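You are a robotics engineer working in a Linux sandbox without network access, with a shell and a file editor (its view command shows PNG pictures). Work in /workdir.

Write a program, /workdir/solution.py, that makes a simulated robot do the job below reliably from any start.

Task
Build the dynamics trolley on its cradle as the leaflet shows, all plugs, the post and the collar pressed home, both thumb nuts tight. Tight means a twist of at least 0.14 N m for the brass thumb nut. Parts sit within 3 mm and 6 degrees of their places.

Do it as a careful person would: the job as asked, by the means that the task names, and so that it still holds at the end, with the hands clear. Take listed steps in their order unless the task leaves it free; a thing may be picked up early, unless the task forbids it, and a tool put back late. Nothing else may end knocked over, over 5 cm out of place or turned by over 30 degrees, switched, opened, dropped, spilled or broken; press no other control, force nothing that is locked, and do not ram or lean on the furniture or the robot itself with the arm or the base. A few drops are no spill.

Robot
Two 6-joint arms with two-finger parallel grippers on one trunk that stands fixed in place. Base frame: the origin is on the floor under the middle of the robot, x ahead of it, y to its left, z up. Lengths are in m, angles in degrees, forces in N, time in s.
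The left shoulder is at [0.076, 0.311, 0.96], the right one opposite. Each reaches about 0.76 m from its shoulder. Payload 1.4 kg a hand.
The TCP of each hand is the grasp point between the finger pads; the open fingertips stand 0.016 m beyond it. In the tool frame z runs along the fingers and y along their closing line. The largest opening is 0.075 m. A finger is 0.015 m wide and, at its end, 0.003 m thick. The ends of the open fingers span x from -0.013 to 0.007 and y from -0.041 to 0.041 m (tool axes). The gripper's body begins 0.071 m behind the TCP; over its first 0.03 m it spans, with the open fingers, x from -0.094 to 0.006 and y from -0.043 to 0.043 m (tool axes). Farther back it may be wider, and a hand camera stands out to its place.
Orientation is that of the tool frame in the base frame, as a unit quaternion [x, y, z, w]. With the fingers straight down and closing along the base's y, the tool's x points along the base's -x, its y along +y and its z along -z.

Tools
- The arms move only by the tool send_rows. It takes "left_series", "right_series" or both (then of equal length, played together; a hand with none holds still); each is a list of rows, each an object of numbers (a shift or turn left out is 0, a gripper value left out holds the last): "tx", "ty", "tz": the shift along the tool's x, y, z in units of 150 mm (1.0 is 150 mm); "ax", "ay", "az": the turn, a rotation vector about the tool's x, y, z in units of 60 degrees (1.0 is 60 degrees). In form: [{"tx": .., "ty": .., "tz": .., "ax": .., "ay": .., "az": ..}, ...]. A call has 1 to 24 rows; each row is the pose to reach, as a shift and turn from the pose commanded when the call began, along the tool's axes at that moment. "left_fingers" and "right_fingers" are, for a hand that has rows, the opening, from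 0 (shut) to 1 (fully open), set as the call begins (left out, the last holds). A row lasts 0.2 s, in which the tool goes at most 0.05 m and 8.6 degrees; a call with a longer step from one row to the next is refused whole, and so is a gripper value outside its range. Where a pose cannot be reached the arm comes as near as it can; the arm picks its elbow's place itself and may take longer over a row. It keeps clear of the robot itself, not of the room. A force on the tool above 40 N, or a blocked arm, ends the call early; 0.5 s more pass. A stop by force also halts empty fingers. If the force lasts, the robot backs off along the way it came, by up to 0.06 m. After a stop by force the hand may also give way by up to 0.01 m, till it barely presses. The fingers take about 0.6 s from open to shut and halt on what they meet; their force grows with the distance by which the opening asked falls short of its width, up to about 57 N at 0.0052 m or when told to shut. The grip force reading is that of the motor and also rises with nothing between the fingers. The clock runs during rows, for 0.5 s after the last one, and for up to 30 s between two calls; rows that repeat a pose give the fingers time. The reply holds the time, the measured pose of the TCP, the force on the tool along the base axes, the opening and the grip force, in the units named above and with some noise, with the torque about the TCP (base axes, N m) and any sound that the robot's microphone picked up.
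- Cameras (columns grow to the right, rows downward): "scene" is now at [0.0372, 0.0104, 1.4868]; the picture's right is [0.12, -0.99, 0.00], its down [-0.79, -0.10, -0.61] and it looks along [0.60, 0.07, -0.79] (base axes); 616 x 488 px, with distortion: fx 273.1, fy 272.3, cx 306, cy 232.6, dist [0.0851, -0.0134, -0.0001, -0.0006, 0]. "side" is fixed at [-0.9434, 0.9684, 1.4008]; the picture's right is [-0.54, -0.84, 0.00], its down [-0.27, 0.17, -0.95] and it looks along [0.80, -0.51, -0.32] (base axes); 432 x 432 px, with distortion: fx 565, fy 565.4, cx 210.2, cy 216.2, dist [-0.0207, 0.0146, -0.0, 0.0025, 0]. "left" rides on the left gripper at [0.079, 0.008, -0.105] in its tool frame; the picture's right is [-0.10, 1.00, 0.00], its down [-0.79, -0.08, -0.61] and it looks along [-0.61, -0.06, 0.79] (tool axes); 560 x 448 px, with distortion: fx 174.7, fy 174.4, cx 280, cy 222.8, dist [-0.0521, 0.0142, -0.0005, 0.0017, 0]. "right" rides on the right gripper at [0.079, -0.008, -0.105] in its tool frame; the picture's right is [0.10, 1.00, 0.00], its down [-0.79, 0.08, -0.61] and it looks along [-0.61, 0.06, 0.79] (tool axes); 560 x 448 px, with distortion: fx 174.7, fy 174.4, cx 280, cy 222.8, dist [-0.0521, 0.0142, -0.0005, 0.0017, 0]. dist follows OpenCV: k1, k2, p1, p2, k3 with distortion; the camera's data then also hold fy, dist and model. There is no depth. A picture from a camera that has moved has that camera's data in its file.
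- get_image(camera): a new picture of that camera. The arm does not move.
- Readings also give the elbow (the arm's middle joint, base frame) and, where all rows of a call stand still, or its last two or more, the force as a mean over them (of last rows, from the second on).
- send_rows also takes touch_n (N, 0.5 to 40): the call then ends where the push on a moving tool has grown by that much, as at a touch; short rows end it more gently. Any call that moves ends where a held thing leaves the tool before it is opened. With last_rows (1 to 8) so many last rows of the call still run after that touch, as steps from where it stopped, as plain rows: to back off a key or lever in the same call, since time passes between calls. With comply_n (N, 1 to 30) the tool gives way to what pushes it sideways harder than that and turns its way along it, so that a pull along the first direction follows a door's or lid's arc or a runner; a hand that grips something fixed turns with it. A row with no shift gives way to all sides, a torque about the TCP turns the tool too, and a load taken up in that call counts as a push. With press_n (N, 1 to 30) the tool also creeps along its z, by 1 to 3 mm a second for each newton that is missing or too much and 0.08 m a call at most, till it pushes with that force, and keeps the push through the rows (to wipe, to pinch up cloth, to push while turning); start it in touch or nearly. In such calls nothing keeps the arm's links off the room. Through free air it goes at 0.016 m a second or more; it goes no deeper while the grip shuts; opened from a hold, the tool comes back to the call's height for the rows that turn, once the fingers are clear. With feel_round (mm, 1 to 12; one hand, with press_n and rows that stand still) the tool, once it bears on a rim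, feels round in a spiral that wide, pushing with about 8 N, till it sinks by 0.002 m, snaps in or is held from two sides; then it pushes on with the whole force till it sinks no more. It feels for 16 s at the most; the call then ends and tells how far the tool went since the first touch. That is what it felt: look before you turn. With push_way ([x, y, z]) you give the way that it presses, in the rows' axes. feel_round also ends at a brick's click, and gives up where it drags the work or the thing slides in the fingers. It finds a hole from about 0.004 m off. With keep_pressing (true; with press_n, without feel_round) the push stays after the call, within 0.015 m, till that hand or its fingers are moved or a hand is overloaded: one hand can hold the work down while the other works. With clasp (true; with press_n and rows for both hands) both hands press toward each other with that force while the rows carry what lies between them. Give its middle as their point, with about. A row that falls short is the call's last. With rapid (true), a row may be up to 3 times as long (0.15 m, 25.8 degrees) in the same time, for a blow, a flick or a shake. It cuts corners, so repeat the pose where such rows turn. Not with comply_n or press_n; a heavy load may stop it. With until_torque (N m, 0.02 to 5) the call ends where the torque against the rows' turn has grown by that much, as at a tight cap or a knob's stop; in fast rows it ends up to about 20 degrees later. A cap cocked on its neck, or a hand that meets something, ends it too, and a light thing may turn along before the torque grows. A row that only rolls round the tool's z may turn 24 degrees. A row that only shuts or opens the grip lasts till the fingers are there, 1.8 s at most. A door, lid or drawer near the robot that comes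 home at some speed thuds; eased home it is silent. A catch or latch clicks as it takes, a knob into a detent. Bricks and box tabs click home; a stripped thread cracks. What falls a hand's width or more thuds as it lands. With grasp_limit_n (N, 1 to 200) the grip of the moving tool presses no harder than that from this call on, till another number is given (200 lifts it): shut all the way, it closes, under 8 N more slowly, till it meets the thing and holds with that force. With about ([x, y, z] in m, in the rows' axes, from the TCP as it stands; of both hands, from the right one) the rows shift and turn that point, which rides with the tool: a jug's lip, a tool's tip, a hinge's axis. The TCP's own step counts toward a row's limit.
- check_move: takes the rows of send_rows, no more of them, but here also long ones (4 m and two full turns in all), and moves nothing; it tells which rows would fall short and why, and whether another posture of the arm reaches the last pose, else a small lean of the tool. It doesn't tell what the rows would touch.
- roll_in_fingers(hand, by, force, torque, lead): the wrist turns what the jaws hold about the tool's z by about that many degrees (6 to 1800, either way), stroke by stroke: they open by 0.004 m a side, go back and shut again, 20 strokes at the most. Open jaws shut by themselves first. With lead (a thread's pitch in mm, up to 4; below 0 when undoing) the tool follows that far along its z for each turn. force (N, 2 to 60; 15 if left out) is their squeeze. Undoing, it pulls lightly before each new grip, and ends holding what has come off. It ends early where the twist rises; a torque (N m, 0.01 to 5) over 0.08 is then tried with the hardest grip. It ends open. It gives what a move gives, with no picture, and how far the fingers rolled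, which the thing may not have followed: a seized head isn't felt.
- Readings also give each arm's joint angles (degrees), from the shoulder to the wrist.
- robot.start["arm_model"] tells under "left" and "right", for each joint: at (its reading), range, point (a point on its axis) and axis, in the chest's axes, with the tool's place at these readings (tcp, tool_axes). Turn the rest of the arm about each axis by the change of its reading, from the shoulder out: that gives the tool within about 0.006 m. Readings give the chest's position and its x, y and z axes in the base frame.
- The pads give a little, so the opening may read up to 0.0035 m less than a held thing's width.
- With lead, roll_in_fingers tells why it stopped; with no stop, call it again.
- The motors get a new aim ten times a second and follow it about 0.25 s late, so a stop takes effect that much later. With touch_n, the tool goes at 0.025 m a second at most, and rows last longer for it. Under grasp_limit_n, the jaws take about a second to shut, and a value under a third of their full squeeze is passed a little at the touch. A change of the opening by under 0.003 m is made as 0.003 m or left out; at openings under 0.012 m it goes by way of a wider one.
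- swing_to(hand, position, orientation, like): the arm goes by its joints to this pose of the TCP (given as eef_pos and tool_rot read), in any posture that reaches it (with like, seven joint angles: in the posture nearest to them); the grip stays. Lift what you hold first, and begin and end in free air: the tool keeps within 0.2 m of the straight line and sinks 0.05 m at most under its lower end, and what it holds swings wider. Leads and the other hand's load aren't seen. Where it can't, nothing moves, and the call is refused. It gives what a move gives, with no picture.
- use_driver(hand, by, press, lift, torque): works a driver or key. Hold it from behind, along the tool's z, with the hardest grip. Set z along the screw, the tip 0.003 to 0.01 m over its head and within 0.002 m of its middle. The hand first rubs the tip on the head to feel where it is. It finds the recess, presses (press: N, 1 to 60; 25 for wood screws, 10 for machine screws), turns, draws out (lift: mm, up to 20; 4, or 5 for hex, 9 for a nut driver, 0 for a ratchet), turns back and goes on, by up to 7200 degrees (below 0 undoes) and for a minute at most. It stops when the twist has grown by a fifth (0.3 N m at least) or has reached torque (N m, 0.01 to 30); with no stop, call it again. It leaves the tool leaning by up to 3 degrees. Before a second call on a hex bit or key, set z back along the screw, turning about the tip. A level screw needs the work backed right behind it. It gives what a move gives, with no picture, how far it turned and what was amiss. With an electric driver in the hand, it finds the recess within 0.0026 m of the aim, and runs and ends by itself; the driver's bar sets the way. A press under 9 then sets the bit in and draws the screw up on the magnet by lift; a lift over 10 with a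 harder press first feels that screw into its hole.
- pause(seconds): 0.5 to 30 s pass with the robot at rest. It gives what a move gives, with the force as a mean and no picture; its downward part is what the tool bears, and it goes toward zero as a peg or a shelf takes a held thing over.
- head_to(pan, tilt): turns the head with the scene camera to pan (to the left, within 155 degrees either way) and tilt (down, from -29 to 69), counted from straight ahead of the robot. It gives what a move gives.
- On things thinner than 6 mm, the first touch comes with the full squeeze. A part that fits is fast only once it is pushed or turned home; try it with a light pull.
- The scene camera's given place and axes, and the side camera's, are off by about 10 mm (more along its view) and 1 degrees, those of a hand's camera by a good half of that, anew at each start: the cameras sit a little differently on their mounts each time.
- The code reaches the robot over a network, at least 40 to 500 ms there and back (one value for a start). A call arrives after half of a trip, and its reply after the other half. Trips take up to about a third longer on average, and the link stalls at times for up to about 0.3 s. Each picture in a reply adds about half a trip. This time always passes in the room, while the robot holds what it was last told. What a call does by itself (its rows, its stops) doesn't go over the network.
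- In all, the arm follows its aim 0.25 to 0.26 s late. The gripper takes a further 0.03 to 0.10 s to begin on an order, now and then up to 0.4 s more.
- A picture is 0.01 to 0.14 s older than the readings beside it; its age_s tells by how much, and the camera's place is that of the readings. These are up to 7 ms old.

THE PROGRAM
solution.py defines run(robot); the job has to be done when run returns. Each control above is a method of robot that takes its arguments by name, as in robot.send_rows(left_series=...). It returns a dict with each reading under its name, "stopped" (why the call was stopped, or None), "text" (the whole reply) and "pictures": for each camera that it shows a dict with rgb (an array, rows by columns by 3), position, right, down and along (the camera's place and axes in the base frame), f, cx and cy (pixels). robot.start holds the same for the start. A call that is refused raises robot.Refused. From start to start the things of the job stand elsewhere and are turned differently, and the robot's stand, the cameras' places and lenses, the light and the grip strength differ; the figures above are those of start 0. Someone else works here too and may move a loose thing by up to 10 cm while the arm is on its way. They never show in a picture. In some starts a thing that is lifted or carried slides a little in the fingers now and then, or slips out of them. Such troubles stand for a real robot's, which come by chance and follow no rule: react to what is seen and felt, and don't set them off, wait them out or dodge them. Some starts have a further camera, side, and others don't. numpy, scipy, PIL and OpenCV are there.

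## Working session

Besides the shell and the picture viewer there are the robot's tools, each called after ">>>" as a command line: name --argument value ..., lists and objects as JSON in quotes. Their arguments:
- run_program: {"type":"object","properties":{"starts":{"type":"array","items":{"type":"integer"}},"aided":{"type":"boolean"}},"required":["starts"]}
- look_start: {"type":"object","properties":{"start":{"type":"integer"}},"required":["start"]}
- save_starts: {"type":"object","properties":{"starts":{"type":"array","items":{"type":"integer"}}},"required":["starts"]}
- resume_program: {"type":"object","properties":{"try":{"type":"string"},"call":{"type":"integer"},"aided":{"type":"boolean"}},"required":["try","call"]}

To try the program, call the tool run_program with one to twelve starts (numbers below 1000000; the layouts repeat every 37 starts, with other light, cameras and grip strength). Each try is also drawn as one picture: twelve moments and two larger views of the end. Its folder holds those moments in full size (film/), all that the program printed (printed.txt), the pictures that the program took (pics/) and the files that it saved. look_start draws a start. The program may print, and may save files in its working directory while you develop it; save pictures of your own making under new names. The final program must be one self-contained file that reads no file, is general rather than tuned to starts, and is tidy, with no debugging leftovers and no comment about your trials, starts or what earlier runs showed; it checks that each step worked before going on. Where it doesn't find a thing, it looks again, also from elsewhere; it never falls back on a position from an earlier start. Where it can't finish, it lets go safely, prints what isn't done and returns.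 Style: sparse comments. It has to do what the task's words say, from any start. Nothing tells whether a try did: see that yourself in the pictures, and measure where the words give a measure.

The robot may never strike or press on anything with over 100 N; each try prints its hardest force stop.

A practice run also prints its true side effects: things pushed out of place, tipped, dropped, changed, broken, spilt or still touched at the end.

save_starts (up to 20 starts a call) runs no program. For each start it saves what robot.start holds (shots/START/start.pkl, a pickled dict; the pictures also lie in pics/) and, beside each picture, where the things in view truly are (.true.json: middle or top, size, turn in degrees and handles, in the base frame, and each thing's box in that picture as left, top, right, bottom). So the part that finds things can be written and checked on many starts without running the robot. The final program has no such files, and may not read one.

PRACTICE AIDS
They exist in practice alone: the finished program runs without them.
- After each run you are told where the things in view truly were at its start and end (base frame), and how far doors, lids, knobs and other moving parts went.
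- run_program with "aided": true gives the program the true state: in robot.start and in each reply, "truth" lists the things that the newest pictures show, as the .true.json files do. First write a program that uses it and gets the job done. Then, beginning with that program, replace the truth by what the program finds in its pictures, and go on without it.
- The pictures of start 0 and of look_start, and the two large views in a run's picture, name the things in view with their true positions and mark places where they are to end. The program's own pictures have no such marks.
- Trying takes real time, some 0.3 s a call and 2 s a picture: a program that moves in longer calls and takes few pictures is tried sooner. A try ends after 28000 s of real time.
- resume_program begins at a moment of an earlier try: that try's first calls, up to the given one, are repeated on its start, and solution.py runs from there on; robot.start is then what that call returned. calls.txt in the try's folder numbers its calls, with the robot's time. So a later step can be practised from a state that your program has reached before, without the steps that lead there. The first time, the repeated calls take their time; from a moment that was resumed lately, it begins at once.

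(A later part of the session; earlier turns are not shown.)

```bash
cd /workdir && cat src/g_cell.py; cat src/f_hand.py
```

```text
class Trouble(Exception):
    """A step did not work as meant."""


FAULTS = Trouble, ArithmeticError, ValueError, cv2.error


class Cell:
    """The robot and what it knows of the table: looking, clearances and moves."""

    def __init__(self, robot):
        self.robot, self.belief = robot, Belief()
        self.hands = [Hand(self.belief, name, robot.start) for name in HANDS]
        top, others = room_shapes(520, 0)
        self.table = Body(self.belief, 'table', top, None, at(z=TABLE), spread((0, 0, 1.5), 0))
        self.room = Body(self.belief, 'room', others, None, np.eye(4), np.zeros(6))
        self.head = Body(self.belief, 'scene', None, None, np.eye(4), np.zeros(6))
        self.things, self.current = [], None

    def other(self, hand):
        return self.hands[hand is self.hands[0]]

    def bodies(self):
        return self.hands + self.things + [self.table, self.room]

    def take_picture(self, hand):
        name = hand.name if hand else 'scene'
        picture = Picture(self.robot.get_image(camera=name)['pictures'][name])
        if hand:
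            hand.moved_to(hand.chain.solve(picture.stated @ inv(hand.mount)))
            hand.picture = picture
        return picture

    def look(self, hand, *wanted):
        """Takes a picture with a hand's camera; returns how well each wanted body shows in it."""
        picture = self.take_picture(hand)
        if not hand.held and hand.opening > 20:
            self.belief.fit(picture, hand.camera, self.bodies(), [hand])
        return self.belief.see(picture, hand.camera, self.bodies(), wanted)

    def gaps(self, tools, points, limit, ignore=(), only=None):
        """For each tool pose, the least distance of points in its frame to the things around."""
        world = apply(tools, points)
        best = np.full(world.shape[:-2], float(limit))
        low, high = world.reshape(-1, 3).min(0), world.reshape(-1, 3).max(0)
        for body in self.things + [self.table, self.room] if only is None else only:
            if body not in ignore and body.parent not in self.hands:
                T = body.pose
                corners = apply(T, body.shape.corners)
                if (corners.min(0) - limit < high).all() and (corners.max(0) + limit > low).all():
                    best = np.minimum(best, body.shape.distance(apply(inv(T), world), limit).min(-1))
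        return best

    def load_points(self, hand):
        points = hand_points(hand.name, hand.opening)
        return np.vstack([points, apply(hand.held.local, hand.held.shape.skin(5))]) if hand.held else points

    def arms_gap(self, hand, q, other_q, limit, links_only=False):
        """The least distance between the two arms, with what they hold."""
        other = self.other(hand)
        mine, theirs = hand.spheres(q), other.spheres(other_q)
        T, U = hand.pose_at(q), other.pose_at(other_q)
        best = min(limit, norm(mine[:, None] - theirs).min() - 84)
        for arm, tool, balls in ((hand, T, theirs), (other, U, mine)):
            best = min(best, arm.shape.distance(apply(inv(tool), balls), limit + 42).min() - 42)
        if not links_only and norm(T[:3, 3] - U[:3, 3]) < 480:
            points = apply(inv(U) @ T, self.load_points(hand))
            best = min(best, other.shape.distance(points, limit).min())
            if other.held:
                best = min(best, other.held.shape.distance(apply(inv(other.held.local), points), limit).min())
        return best

    def clearance(self, hand, path, limit):
        links = self.room.shape.distance(np.array([hand.spheres(q)[4:] for q in path]), limit + 50).min(1) - 50
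        return np.minimum(links, self.gaps(np.array([hand.pose_at(q) for q in path]), self.load_points(hand), limit))

    def is_free(self, hand, path, margin):
        """Whether a path keeps a margin to everything, or draws clear of what is closer at its ends."""
        other = self.other(hand).q
        tips = np.array([apply(hand.pose_at(q), [(0, 0, 30), (90, 0, -110), (-90, 0, -80)]) for q in path])
        run = np.r_[0, np.cumsum(norm(np.diff(tips, axis=0)).max(1) + 1e-6)]

        def keeps(gap, limit, spacing):
            along = np.linspace(0, run[-1], int(run[-1] / spacing) + 2)
            gaps = gap(np.array([np.interp(along, run, joint) for joint in path.T]).T, limit)
            ends = np.minimum(gaps[0] + 0.25 * np.maximum(along - 25, 0), gaps[-1] + 0.25 * np.maximum(along[::-1] - 25, 0))
            return (gaps >= np.minimum(ends, limit) - 1.5).all()

        return (hand.chain.room(path, EASE).min() > min(hand.chain.room(path[0], EASE), 0) - 0.5
                and all(keeps(functools.partial(self.clearance, hand), margin, spacing) for spacing in (40, 9))
                and keeps(lambda qs, limit: np.array([self.arms_gap(hand, q, other, limit) for q in qs]), margin + 10, 22))

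    def call(self, control, **arguments):
        try:
            reply = control(**arguments)
        except self.robot.Refused as refusal:
            raise Trouble(f'a move was refused: {refusal}') from None
        if self.current and 'snap' in (reply.get('heard') or ''):
            self.current.snapped = True
        for hand in self.hands:
            hand.read(reply)
        return reply

    def send(self, hand, aims, opening=None, **options):
        """Plays joint aims as rows."""
        if not np.isfinite(aims).all():
            raise Trouble(f'the {hand.name} arm cannot reach')
        scale = np.repeat([150, np.pi / 3], 3)
        if opening is not None:
            hand.asked = float(np.clip(opening, 0, 75))
            options[hand.name + '_fingers'] = hand.asked / 75
        rows, last = [], hand.aim
        low, high = hand.chain.bounds(21)
        for aim in np.clip(aims, low + 0.005, high - 0.005):
            d = unstep(inv(hand.chain.pose(last)) @ hand.chain.pose(aim))
            count = int(max(norm(d[:3]) / 42, np.degrees(norm(d[3:])) / 7.8)) + 1
            rows += list(np.linspace(last, aim, count + 1)[1:])
            last = aim
        for first in range(0, len(rows), 24):
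            back, part = inv(hand.chain.pose(hand.aim)), rows[first:first + 24]
            series = [dict(zip(('tx', 'ty', 'tz', 'ax', 'ay', 'az'), (unstep(back @ hand.chain.pose(q)) / scale).tolist()))
                      for q in part]
            reply = self.call(self.robot.send_rows, **{hand.name + '_series': series}, **options)
            hand.aim = part[-1]
            if reply['stopped']:
                for each in self.hands:
                    each.aim, each.synced = each.q, False
                hand.emptied = 'left the tool' in reply['stopped']
                raise Trouble(f'the {hand.name} arm stopped: {reply["stopped"]}')
            if 'out of reach' in reply['text']:
                hand.synced = False
                raise Trouble(f'the {hand.name} arm fell short')
        return reply

    def relax(self, hand, opening=None, **options):
        """Takes the load off the joints where they stand, and works the fingers."""
        self.send(hand, [hand.q + hand.bias] * 2, opening, **options)

    def follow(self, hand, path, rest=1, free=True, **options):
        """Draws the joints along a path; in free air their friction is learnt from where they end."""
        before, last = hand.q, path[-2] if len(path) > 1 else hand.q
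        if np.abs(path[-1] - last).max() > np.radians(2):
            path = path[:-1] + [last + (path[-1] - last) * share for share in (0.5, 0.75, 0.9, 1)]
        aims = hand.lead(path)
        self.send(hand, aims + aims[-1:] * rest, **options)
        goal = hand.pose_at(path[-1])
        if free and hand.synced and (norm(goal[:3, 3] - hand.pose[:3, 3]) > 20 or angle(goal, hand.pose) > 5):
            hand.synced = False
            raise Trouble(f'the {hand.name} arm is held up')
        pull = (hand.aim - hand.bias - path[-1]) / hand.friction(path[-1])
        moved = (np.abs(pull) > 0.99) & (np.abs(hand.q - before) > np.radians(0.1))
        miss = np.clip(path[-1] - hand.q, -0.008, 0.008) * moved * (free and hand.q[2] > np.radians(48))
        hand.drag = np.clip(hand.drag + 0.15 * miss * pull, 0.001, 0.02)
        hand.trim = hand.trim + 0.12 * miss

    def slide(self, hand, T, pace=12.0, **options):
        """Moves the tool in a straight line, as far as the arm allows."""
        start = hand.pose
        count = int(max(norm(T[:3, 3] - start[:3, 3]), 3 * angle(start, T)) / pace) + 1
        self.follow(hand, [hand.nearest(blend(start, T, (k + 1) / count)) for k in range(count)], **options)

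    def route(self, hand, goal, detours=27, margin=22):
        """A free path of the joints to the goal, or None."""
        def raised(q, height):
            for lift in (height, height / 2, 0):
                T = at(z=lift) @ hand.pose_at(q)
                if lift == 0 or hand.room(T) > 0:
                    return hand.joints(T)

        def backed(q):
            T = hand.pose_at(q) @ at(z=-70)
            return hand.joints(T) if hand.room(T) > 0 else q

        tops = [[raised(hand.q, h), raised(goal, h)] for h in (60, 140)] + [[backed(hand.q), backed(goal)]]
        ways = [[]] + tops + [[a, hand.home, b] for a, b in tops]
        ways += [[tops[k % 3][0], (hand.q + goal + hand.home) / 3 + self.belief.random.normal(0, 0.3, 6), tops[k // 3 % 3][1]]
                 for k in range(detours)]
        for way in ways:
            path = [hand.q]
            for q in way + [goal]:
                A, B = hand.pose_at(path[-1]), hand.pose_at(q)
                size = max(norm(A[:3, 3] - B[:3, 3]) / 28, angle(A, B) / 6, np.degrees(np.abs(q - path[-1]).max()) / 6)
                path += list(np.linspace(path[-1], q, int(size) + 2)[1:])
            if self.is_free(hand, np.array(path), margin):
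                return path[1:]
        return None

    def travel(self, hand, goal, opening=None, shoo=True):
        """Goes to a pose or to joint angles through free air; shoo sends the other arm out of the way if need be."""
        if goal.ndim == 2:
            pose, goal = goal, hand.nearest(goal)
            if norm((hand.pose_at(goal) - pose)[:3, 3]) > 15:
                raise Trouble(f'the {hand.name} arm cannot reach')
        other = self.other(hand)
        path = self.route(hand, goal) if not shoo or self.arms_gap(hand, goal, other.q, 22) >= 22 else None
        if path is None and shoo and np.abs(other.q - other.home).max() > 0.1:
            away = self.route(other, other.home) or self.route(other, other.home, margin=9)
            if away:
                self.follow(other, away)
            path = self.route(hand, goal)
        path = path or self.route(hand, goal, margin=9)
        if path is None:
            raise Trouble(f'the {hand.name} arm has no free way')
        self.follow(hand, path, opening=opening)
        if not hand.synced and min(self.clearance(hand, [hand.q], 25)[0], self.arms_gap(hand, hand.q, other.q, 25)) >= 20:
            self.swing(hand, goal)

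    def swing(self, hand, q):
        """An absolute move, after which the commanded pose is known again."""
        T = hand.chain.pose(q)
        self.call(self.robot.swing_to, hand=hand.name, position=(T[:3, 3] / 1000).tolist(),
                  orientation=Rotation.from_matrix(T[:3, :3]).as_quat().tolist(), like=np.insert(np.degrees(q), 2, 0).tolist())
        hand.aim, hand.synced = q, True

    def settle(self, hand, T, point, slack, tries=7):
        """Creeps to the pose till a point that rides with the tool is within slack; returns the miss in slacks.

        Its miss is counted after the shoulder alone has brought it to the right height."""
        local = apply(inv(T), point)
        for left in range(tries, -1, -1):
            now = hand.pose
            J = hand.jacobian(apply(now, local))
            weights = np.eye(6)
            weights[:2, 2] = -J[:2, 1] / J[2, 1]
            weights /= slack[:, None]
            miss = weights @ np.r_[point - apply(now, local), rotvec(T[:3, :3] @ now[:3, :3].T)]
            size = max(norm(miss[:2]), np.abs(miss[2:]).max())
            if size < 1 or not left:
                return size
            # Each joint that moves may stick or jump, so as few as possible do.
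            options = []
            for use in itertools.product((False, True), repeat=6):
                A = weights @ J * use
                change = np.linalg.solve(A.T @ A + np.eye(6) * 300, A.T @ miss)
                if any(use) and hand.chain.room(hand.q + change, EASE) > min(hand.chain.room(hand.q, EASE), 1) - 0.1:
                    scatter = np.hypot(hand.SCATTER, 0.25 * change)
                    options.append((((miss - A @ change) ** 2).sum() + ((A * scatter) ** 2).sum(), change))
            if not options:
                return size
            self.jog(hand, min(options, key=lambda option: option[0])[1])

    def jog(self, hand, change):
        """Moves joints by a little. Small steps are made as short pulses, which do not overshoot."""
        way, size, before = np.sign(change), np.abs(change), hand.q
        rest = hand.q + hand.bias
        pulsed = (size < np.radians(0.45)) & (np.arange(6) > 0)
        first = rest + way * (hand.friction(hand.q) + np.where(pulsed, hand.stiction + 1.6 * size, size))
        then = np.where(pulsed, rest + change, first)
        self.send(hand, [np.where(way != 0, aim, hand.aim) for aim in (first, then)])
        short = np.clip(size - (hand.q - before) * way, -0.004, 0.004) * np.abs(way)
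        hand.stiction = np.clip(hand.stiction + 0.8 * short * pulsed, -0.003, 0.012)
        hand.drag = np.clip(hand.drag + 0.4 * short * ~pulsed * (short < 0.7 * size), 0.001, 0.02)

    def push_aim(self, hand, force, point):
        load = hand.jacobian(point)[:3].T @ force / hand.STIFFNESS
        return hand.q + hand.bias + load + np.sign(load) * np.minimum(np.abs(load), hand.friction(hand.q))

    def push(self, hand, force, point):
        """Leans on what the hand touches, with a force at a point."""
        goal = self.push_aim(hand, force, point)
        count = int(np.degrees(np.abs(goal - hand.aim).max()) / 4) + 1
        self.send(hand, list(np.linspace(hand.aim, goal, count + 1)[1:]) + [goal])
EASE = 12


class Hand:
    """One arm. Its joints trail their aim by their friction, and they and its base truly stand off their readings."""

    STIFFNESS = np.array([66, 66, 66, 9.5, 9.5, 9.5]) * 1000
    DRIFT = np.radians([0.17, 0.17, 0.2, 0.4, 0.35, 0.3])
    SCATTER = np.radians([0.07, 0.08, 0.09, 0.07, 0.06, 0.06])

    def __init__(self, belief, name, start):
        self.belief, self.name, self.side = belief, name, 1 if name == 'left' else -1
        self.chain = Chain(start['arm_model'][name], np.array(start['chest position']))
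        self.parent, self.local = None, np.zeros(15)
        self.slot = belief.enrol(self, np.r_[np.radians([0.6, 0.8, 0.8, 3.5, 3.5, 3.5]), self.DRIFT, 3.5, 3.5, 3.5])
        # The readings are about right at the fingertips in a middle posture, whatever the joints' errors.
        middle = at(380, 300 * self.side, 830) @ turn(EY, 180)
        self.shifts = np.c_[-self.chain.jacobian(self.chain.solve(middle), middle[:3, 3])[:3], np.zeros((3, 6)), np.eye(3)]
        self.q = np.radians(start[name + '_joint angles'])[self.chain.used]
        self.read(start)
        self.picture = Picture(start['pictures'][name])
        self.mount = inv(self.chain.pose(self.q)) @ self.picture.stated
        self.camera = Body(belief, name, None, self, self.mount, spread((3.5, 3.5, 7), 0.5))
        self.aim, self.synced, self.asked = self.q, False, self.opening
        self.drag, self.trim = np.radians([0.22, 0.22, 0.17, 0.4, 0.55, 0.6]), np.radians([-0.08, -0.17, -0.1, 0, 0, 0])
        self.stiction = np.radians([0, 0.35, 0.25, 0.15, 0.1, 0.2])
        self.held, self.width, self.emptied, self._cache = None, 0, False, (None, None)
        self.home = self.chain.solve(at(290, 450 * self.side, 980) @ turn(EY, 180))

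    @property
    def error(self):
        return self.local[:6] + self.local[6:12]

    @property
    def base(self):
        return at(*self.shifts @ self.local)

    @property
    def pose(self):
        key = np.r_[self.q, self.local]
        if not np.array_equal(key, self._cache[0]):
            self._cache = key, self.pose_at(self.q)
        return self._cache[1]

    @property
    def bias(self):
        """How far off the aim has to lie for the joints to bear no load but what the hand carries."""
        if not self.held or self.held.parent is not self:
            return self.trim
        return self.trim + self.held.kind.weight * self.jacobian(self.held.middle)[2] / self.STIFFNESS

    @property
    def shape(self):
        return hand_shape(self.name, round(self.opening * 4) / 4)

    def loosen(self):
        """Allows for the bending of a loaded arm."""
        own = self.slot.start + np.arange(6, 12)
        self.belief.cover[own, own] += (2.5 * self.DRIFT) ** 2

    def nudge(self, change):
        self.local = self.local + change

    def twists(self):
        out = np.zeros((6, len(self.belief.cover)))
        out[:, self.slot] = np.c_[np.tile(self.jacobian(np.zeros(3)), 2), np.zeros((6, 3))] + np.eye(6, 3) @ self.shifts
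        return out

    def jacobian(self, point):
        return self.chain.jacobian(self.q + self.error, point - self.base[:3, 3])

    def joints(self, T):
        return self.chain.solve(inv(self.base) @ T) - self.error

    def pose_at(self, q):
        return self.base @ self.chain.pose(q + self.error)

    def room(self, T, ease=0):
        return self.chain.room(self.joints(T), ease)

    def nearest(self, T):
        """Joint angles for a pose, or for the nearest one within reach."""
        if self.room(T, EASE) >= 1.5:
            return self.joints(T)

        def miss(q):
            return unstep(inv(T) @ self.pose_at(q)) * np.repeat([1, 120], 3)

        low, high = self.chain.bounds(EASE)
        return least_squares(miss, np.clip(self.q, low + 0.03, high - 0.03), bounds=(low + 0.026, high - 0.026)).x

    def read(self, reply):
        """Takes a reply's readings; the tool's pose and the elbow refine the rounded joint angles."""
        def value(key):
            return np.array(reply[f'{self.name}_{key}'])

        q = np.radians(value('joint angles'))[self.chain.used]
        T, points, axes = self.chain.frames(q)
        J = self.chain.jacobian(q, T[:3, 3])
        elbow = np.cross(axes, points[2] - points).T * (np.arange(6) < 2)
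        gap = np.r_[np.zeros(6), (value('eef_pos') * 1000 - T[:3, 3]) / 0.08, (value('elbow') * 1000 - points[2]) / 0.15,
                    rotvec(Rotation.from_quat(value('tool_rot')).as_matrix() @ T[:3, :3].T) / 9e-4]
        A = np.vstack([np.eye(6) / 6e-4, J[:3] / 0.08, elbow / 0.15, J[3:] / 9e-4])
        self.moved_to(q + np.linalg.lstsq(A, gap, rcond=None)[0])
        self.opening, self.force, self.torque = float(value('opening')) * 1000, value('ft_force'), value('ft_torque')

    def moved_to(self, q):
        """Part of the arm's error changes with its posture, and is forgotten as it moves."""
        keep = np.exp(-np.degrees(np.abs(q - self.q).max()) / 25)
        own, cover = self.slot.start + np.arange(6, 12), self.belief.cover
        cover[own] *= keep
        cover[:, own] *= keep
        cover[own, own] += (1 - keep ** 2) * self.DRIFT ** 2
        self.q, self.local = q, self.local * np.repeat([1, keep, 1], (6, 6, 3))

    def friction(self, q):
        """How far each joint trails its aim; that grows with the weight it bears."""
        T, points, axes = self.chain.frames(q)
        middles = np.array([points[1:3].mean(0), points[2:4].mean(0), points[4], apply(T, (-30, 0, -100))])
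        torques = (np.cross(middles - points[:, None], EZ) * axes[:, None]).sum(2)
        borne = np.arange(4) >= np.array([0, 0, 1, 2, 3, 3])[:, None]
        return self.drag + 0.11 * np.abs(torques * borne @ (9.8, 11.8, 7.8, 8.8)) / self.STIFFNESS

    def lead(self, path):
        """Aims that draw the joints along a path against their friction."""
        aims, last = [], self.q
        pull = np.clip((self.aim - self.bias - self.q) / self.friction(self.q), -1, 1)
        for q in path:
            pull = np.clip(pull + (q - last) / np.radians(0.08), -1, 1)
            aims.append(q + self.bias + pull * self.friction(q))
            last = q
        return aims

    def spheres(self, q):
        """Middles of balls of radius 42 that cover the arm's links."""
        points = apply(self.base, self.chain.frames(q + self.error)[1])
        return np.vstack([points[0]] + [np.linspace(points[j], points[j + 1], n) for j, n in ((1, 7), (2, 7), (3, 3))])
```

```bash
cd /workdir && cat tmp/t42.py; cat dev/ed.py; cat tmp/all.py; sed -n 1,80p dev/mock.py
```

```text
import sys; sys.path.insert(0,'/workdir/dev')
from lib import *
Dev=talkative(TOP)
c=load('/workdir/tmp/st126.pkl'); views=pickle.load(open('/workdir/tmp/v126.pkl','rb')); p=c.current
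import builtins,lib
def mx(it,key=None,**k):
    it=list(it); print([round(float(key(x)),2) for x in it]); return builtins.max(it,key=key)
lib.max=mx
Finder.mind_pins(c,p,views); del lib.max
ims=[]
for pic,cam in views:
    u,v=pic.project(apply(inv(cam),p.middle)).astype(int); S=8
    im=cv2.resize(np.clip(pic.rgb[v-35:v+35,u-35:u+35,::-1],0,255).astype(np.uint8),None,fx=S,fy=S,interpolation=cv2.INTER_CUBIC)
    pts=[p.shape.centres[1]+6*turn(EZ,a)[:3,0] for a in range(80,281,20)]+[m+z*EZ for m in p.shape.centres[-4::2] for z in range(-4,2)]
    for q in (pic.project(apply(inv(cam)@p.pose,np.array(pts)))-(u-35,v-35)+.5)*S: cv2.circle(im,tuple(int(x) for x in q),2,(0,0,255),-1)
    ims.append(im)
grid(ims,2)
class Edit:
    def __init__(s,f): s.f='/workdir/'+(f if '/' in f else [x for x in ('src/'+y for y in __import__('os').listdir('/workdir/src')) if x.startswith('src/'+f+'_')][0]); s.s=open(s.f).read()
    def __call__(s,a,b):
        assert a in s.s,a
        s.s=s.s.replace(a,b); open(s.f,'w').write(s.s); return s
    def between(s,a,b,new):
        i=s.s.index(a); j=s.s.index(b,i) if b else len(s.s); s.s=s.s[:i]+new+s.s[j:]; open(s.f,'w').write(s.s); return s
import sys; sys.path.insert(0,'/workdir/dev')
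from mock import *
for s in map(int,sys.argv[2:]):
    c=mock(world(s,int(sys.argv[1]),Builder)); out=[]; t=time.time(); pl=c.plan
    def plan(part,*a):
        r=pl(part,*a); c.d=desc(c,part,part.carrier.pose@part.place,r[1]); return r
    c.plan=plan
    for b in c.boards: b.place=inv(c.cradle.pose)@b.pose
    for k in range(17):
        c.seen=''; p=assign(c,k); name=p.name; p.turned=0
        try:
            c.current=p; p.kind.thin and c.lean(p); e=c.bring(p,0)
            if p.kind.pressed: p.local=at(z=3)@p.place; c.poke(p,0)
            seat_it(p); [c.travel(x,x.home) for x in e[1:]]; out.append(f'{name[:4]}:{c.d} {c.seen}')
            if name=='nut':
                h,g=c.strokes(p,p.carrier.pose@c.nut_place(p,np.inf)); out[-1]+=f' {h.name[0]}{len(g)}@{np.degrees(np.arccos(-g[0,2,2])):.0f}'
                c.approach(p,Grip(h,g[0],25)); c.slide(h,p.pose@g[0]); c.follow(h,c.arc(h,p,g,15)); c.let_go(h); p.local=c.nut_place(p,np.inf)
        except Trouble as e:
            out.append(f'{name[:4]}:{c.d} !!{e}@'+'<'.join(f.name+str(f.lineno) for f in traceback.extract_tb(e.__traceback__)[2:4]))
            seat_it(p)
            for h in c.hands: h.held=None; h.q=h.home
    c.put_back(0); c.park()
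    print(s,c.cradle.pose[:2,3].round(-1).astype(int),' | '.join(out),round(time.time()-t),flush=True)
import sys; sys.path.insert(0,'/workdir/tmp')
from pl import *
def mock(c,verbose=False):
    W={}
    def follow(hand,path,**k):
        hand.q=hand.aim=path[-1]; c.rows=getattr(c,'rows',0)+len(path)
        if k.get('opening') is not None: hand.opening=k['opening']
    def send(hand,aims,opening=None,**k):
        if opening is not None: hand.opening=opening or W[hand]
    co,w=c.close_on,c.watch
    def close_on(p,g,*a): W[g.hand]=g.width; co(p,g,*a)
    def watch(hand,part,*a):
        t=time.time(); r=w(hand,part,*a); s=[part.pose[:3,3]-h.camera.pose[:3,3] for h in [hand]+r]
        c.seen=(f'{norm(s[1]):.0f}mm{np.degrees(np.arccos(unit(s[0])@unit(s[1]))):.0f}d' if r else 'NOEYE')+(f'({time.time()-t:.0f}s)' if time.time()-t>4 else '')
        if part.kind.thin: c.seen+=f' face{abs(unit(s[-1])@hand.pose[:3,1]):.2f}'; getattr(c,'ds',[]).append('W'+c.seen)
        return r
    c.follow,c.send,c.close_on,c.watch=follow,send,close_on,watch
    c.look=lambda h,*w:{b:1 for b in w}; c.swing=lambda *a:None; c.settle=lambda *a,**k:0; c.push=lambda *a,**k:None; c.study=lambda *a,**k:None; c.review=lambda *a:1; c.has_entered=lambda p:True; c.sweep=c.zigzag=lambda *a:None; c.locate=lambda *a,**k:1; c.gauge=lambda p:0
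    return c
```

```bash
cd /workdir && grep -h TROUBLE runs/028_*/log.txt runs/033_*/log.txt | sed 's/^#[0-9]* [0-9]*s //' | cut -c1-90 | sort | uniq -c | sort -rn | head -40; for f in runs/028_*/log.txt runs/033_*/log.txt; do grep -B7 "come out of its seat" $f | grep -v "^Fitting" | cut -c1-170 | sed "s|^|${f:5:12} |"; done | head -90
```

```text
     10 TROUBLE Trouble the card does not go in insert242<bring34<fit99
      4 TROUBLE Trouble the left fingers missed the post shut41<close_on60<grasp76<pick_up17<bring
      3 TROUBLE Trouble the tow eye was not found search289<refind304<bring45<fit119
      3 TROUBLE Trouble the right fingers do not get to the card close_on59<grasp76<pick_up17<brin
      3 TROUBLE Trouble the collar does not go in insert242<bring34<fit99
      3 TROUBLE Trouble the ballast does not go in insert242<bring34<fit99
      3 TROUBLE Trouble no grip brings the tow eye to its place pick_up16<bring48<fit119
      2 TROUBLE Trouble the red mass is not where it was approach67<grasp71<bring31<fit99
      2 TROUBLE Trouble the post has come out of its seat press_home489<insert302<bring54<fit119
      2 TROUBLE Trouble the post cannot be set in with this grip insert294<bring54<fit119
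      2 TROUBLE Trouble the left fingers do not get to the card close_on59<grasp76<pick_up17<bring
      2 TROUBLE Trouble the left fingers do not get to the card close_on54<hand_over128<bring33<br
      2 TROUBLE Trouble the left arm fell short send132<follow145<slide160<advance52<close_on56<ha
      2 TROUBLE Trouble the keeper does not go in insert242<bring34<fit99
      2 TROUBLE Trouble the brass mass is not where it was approach67<grasp71<bring31<fit99
      2 TROUBLE Trouble no hand gets at the card draw97<bring27<fit99
      1 TROUBLE Trouble the wheel set is not home confirm470<fit101
      1 TROUBLE Trouble the wheel set does not go in insert308<bring54<fit119
      1 TROUBLE Trouble the tow eye is not home confirm470<fit101
      1 TROUBLE Trouble the tow eye has come out of its seat press_home489<insert302<bring54<fit11
      1 TROUBLE Trouble the tow eye does not go in insert242<bring34<fit99
      1 TROUBLE Trouble the right fingers missed the nut shut41<take_hold61<tighten64<<lambda>107
      1 TROUBLE Trouble the right fingers do not get to the keeper close_on59<hand_over166<bring53
      1 TROUBLE Trouble the right fingers do not get to the keeper close_on54<grasp71<bring31<fit9
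      1 TROUBLE Trouble the right fingers do not get to the card close_on54<hand_over128<bring33<f
      1 TROUBLE Trouble the right fingers do not get to the card close_on54<hand_over128<bring33<b
      1 TROUBLE Trouble the right arm stopped: stopped in row 7 (right hand): the held thing left 
      1 TROUBLE Trouble the right arm stopped: stopped in row 6 (right hand): the held thing left 
      1 TROUBLE Trouble the right arm stopped: stopped in row 5 (right hand): the held thing left 
      1 TROUBLE Trouble the right arm is held up follow149<travel204<insert232<bring34<fit99
      1 TROUBLE Trouble the right arm has no free way travel203<approach62<grasp71<draw93<bring27<
      1 TROUBLE Trouble the post is not home confirm568<fit121
      1 TROUBLE Trouble the post does not go in insert242<bring34<fit99
      1 TROUBLE Trouble the left fingers missed the tow eye shut41<close_on55<hand_over128<bring33
      1 TROUBLE Trouble the left fingers missed the nut shut41<take_hold61<tighten64<<lambda>107
      1 TROUBLE Trouble the left fingers do not get to the tow eye close_on54<hand_over128<bring33
      1 TROUBLE Trouble the left fingers do not get to the collar close_on59<grasp76<pick_up17<bri
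      1 TROUBLE Trouble the left fingers do not get to the clip close_on59<hand_over166<bring53<fi
      1 TROUBLE Trouble the left arm stopped: stopped in row 5 (left hand): the held thing left th
      1 TROUBLE Trouble the left arm stopped: stopped in row 22 (left hand): the held thing left t
028_start46/ #435 656s   sunk [-2.7 0.6 2.0]1 T[-5.1 -0.1 13.3]/178 F[-3 3 2]
028_start46/ #437 658s   gauge 0.3 [-4.7 0.4 -2.6]1 T[-6.1 -0.1 11.3]/179 F[-1 0 9]
028_start46/ #437 658s ENTER keeper True [-4.7 0.4 -2.6]1 T[-6.1 -0.1 11.3]/179 F[-1 0 9] lean 59
028_start46/ #440 666s   press [0 -0 -11] [-7.3 0.2 -6.4]1 T[-6.1 -0.1 11.3]/180 F[-3 1 16] [-3 1 16]
028_start46/ #441 668s   press [0 -0 -15] [-10.2 0.8 -10.7]1 T[-6.1 -0.1 11.3]/180 F[-5 1 23] [-5 1 23]
028_start46/ #442 669s   press [2 -1 -19] [-12.5 0.9 -16.6]2 T[-6.1 -0.1 11.3]/180 F[-3 0 24] [-3 0 24]
028_start46/ #445 672s   locate l 0.00 moved [0.0 0.0 0.0][0.0 0.0 0.0] T[-2.9 -0.5 11.2]/179 
028_start46/ #445 672s TROUBLE Trouble the keeper has come out of its seat press_home395<insert238<bring34<fit99
028_start57/ #1837 3127s   swept 9 [-3.2 0.9 8.3]1 T[-5.3 -6.0 10.7]/2 F[3 1 4]
028_start57/ #1839 3128s   gauge 6.4 [-4.2 1.6 5.7]1 T[-5.3 -6.0 10.7]/2 F[1 -0 10]
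028_start57/ #1839 3128s ENTER clip True [-4.2 1.6 5.7]1 T[-5.3 -6.0 10.7]/2 F[1 -0 10] lean 60
028_start57/ #1842 3137s   press [0 0 -11] [-4.9 -1.8 1.0]2 T[-6.3 -6.0 10.7]/2 F[-0 -1 15] [-0 -1 15]
028_start57/ #1843 3139s   press [0 0 -15] [-6.4 -3.0 -3.2]3 T[-5.3 -6.0 10.7]/1 F[-3 -2 21] [-3 -2 21]
028_start57/ #1844 3140s   press [2 2 -19] [-8.2 -3.9 -11.8]3 T[-5.3 -6.0 10.7]/1 F[-6 -3 26] [-6 -3 26]
028_start57/ #1847 3144s   locate r 0.00 moved [0.0 0.0 0.0][0.0 0.0 0.0] T[-3.5 -5.5 -0.3]/2 
028_start57/ #1847 3144s TROUBLE Trouble the clip has come out of its seat press_home395<insert238<bring34<fit99
033_start125 #1359 2735s ENTER post True [-2.3 1.4 4.5]2 T[-4.9 -0.4 7.2]/6 F[-0 1 11] lean 24
033_start125 #1362 2745s   press [0 -0 -11] [-3.9 1.7 1.5]3 T[-4.9 -0.4 7.2]/6 F[2 -1 19] [2 -1 19]
033_start125 #1363 2746s   press [0 -0 -15] [-6.5 3.1 -2.5]3 T[-4.9 -0.4 7.2]/6 F[-4 2 22] [-4 2 22]
033_start125 #1364 2748s   press [0 -0 -19] [-8.2 4.2 -9.7]3 T[-4.9 -0.4 7.2]/6 F[-4 1 26] [-4 1 26]
033_start125 #1365 2749s   press [0 -0 -22] [-8.9 3.6 -11.3]4 T[-4.9 -0.4 7.2]/6 F[-6 3 30] [-6 3 30]
033_start125 #1366 2750s   press [0 -0 -25] [-9.1 3.7 -12.8]4 T[-3.9 -0.4 6.2]/6 F[-3 1 34] [-3 1 34]
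033_start125 #1369 2755s   locate l 0.53 moved [0.4 0.5 -1.1][1.0 0.0 -0.2] T[-7.0 -3.4 2.8]/6 
033_start125 #1369 2755s TROUBLE Trouble the post has come out of its seat press_home489<insert302<bring54<fit119
033_start126 #667 958s ENTER tow eye True [-1.9 0.1 3.2]1 T? F[2 -2 11] lean 31
033_start126 #671 974s   press [0 -0 -11] [-5.0 -1.0 0.3]1 T? F[0 1 17] [0 1 17]
033_start126 #672 975s   press [0 -0 -15] [-7.9 0.5 -3.7]1 T? F[1 0 22] [1 0 22]
033_start126 #673 976s   press [0 -0 -19] [-10.6 1.7 -11.2]1 T? F[-2 2 26] [-2 2 26]
033_start126 #674 977s   press [0 -0 -22] [-11.6 1.9 -13.1]2 T? F[-1 1 31] [-1 1 31]
033_start126 #675 978s   press [3 -1 -25] [-11.2 2.2 -14.4]2 T? F[-5 2 34] [-5 2 34]
033_start126 #678 981s   locate l 0.56 moved [0.2 -0.5 3.1][3.2 -0.9 0.2] T? 
033_start126 #678 981s TROUBLE Trouble the tow eye has come out of its seat press_home489<insert302<bring54<fit119
033_start141 #1201 2477s   ready [1.4 0.4 19.8]1 T[1.5 0.5 24.0]/15 F[-1 -1 -0]
033_start141 #1202 2479s   sunk [-0.6 -0.9 8.5]1 T[0.5 -0.5 13.0]/14 F[-2 -1 1]
033_start141 #1204 2482s   swept 2 [-2.8 0.6 7.4]1 T[-0.5 -0.5 12.0]/13 F[-1 -0 1]
033_start141 #1206 2484s   gauge 7.7 [-2.7 -0.6 3.2]1 T[-0.5 -0.5 12.0]/14 F[-2 -1 10]
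033_start141 #1206 2484s ENTER post True [-2.7 -0.6 3.2]1 T[-0.5 -0.5 12.0]/14 F[-2 -1 10] lean 74
033_start141 #1208 2492s   press [0 0 -11] [-4.6 -3.2 -0.2]1 T[-0.5 -0.5 12.0]/14 F[-3 -2 16] [-3 -2 16]
033_start141 #1211 2496s   locate r 0.58 moved [-2.8 -3.3 2.4][2.6 -3.0 0.0] T[3.6 4.6 2.0]/14 
033_start141 #1211 2496s TROUBLE Trouble the post has come out of its seat press_home489<insert302<bring54<fit119
```

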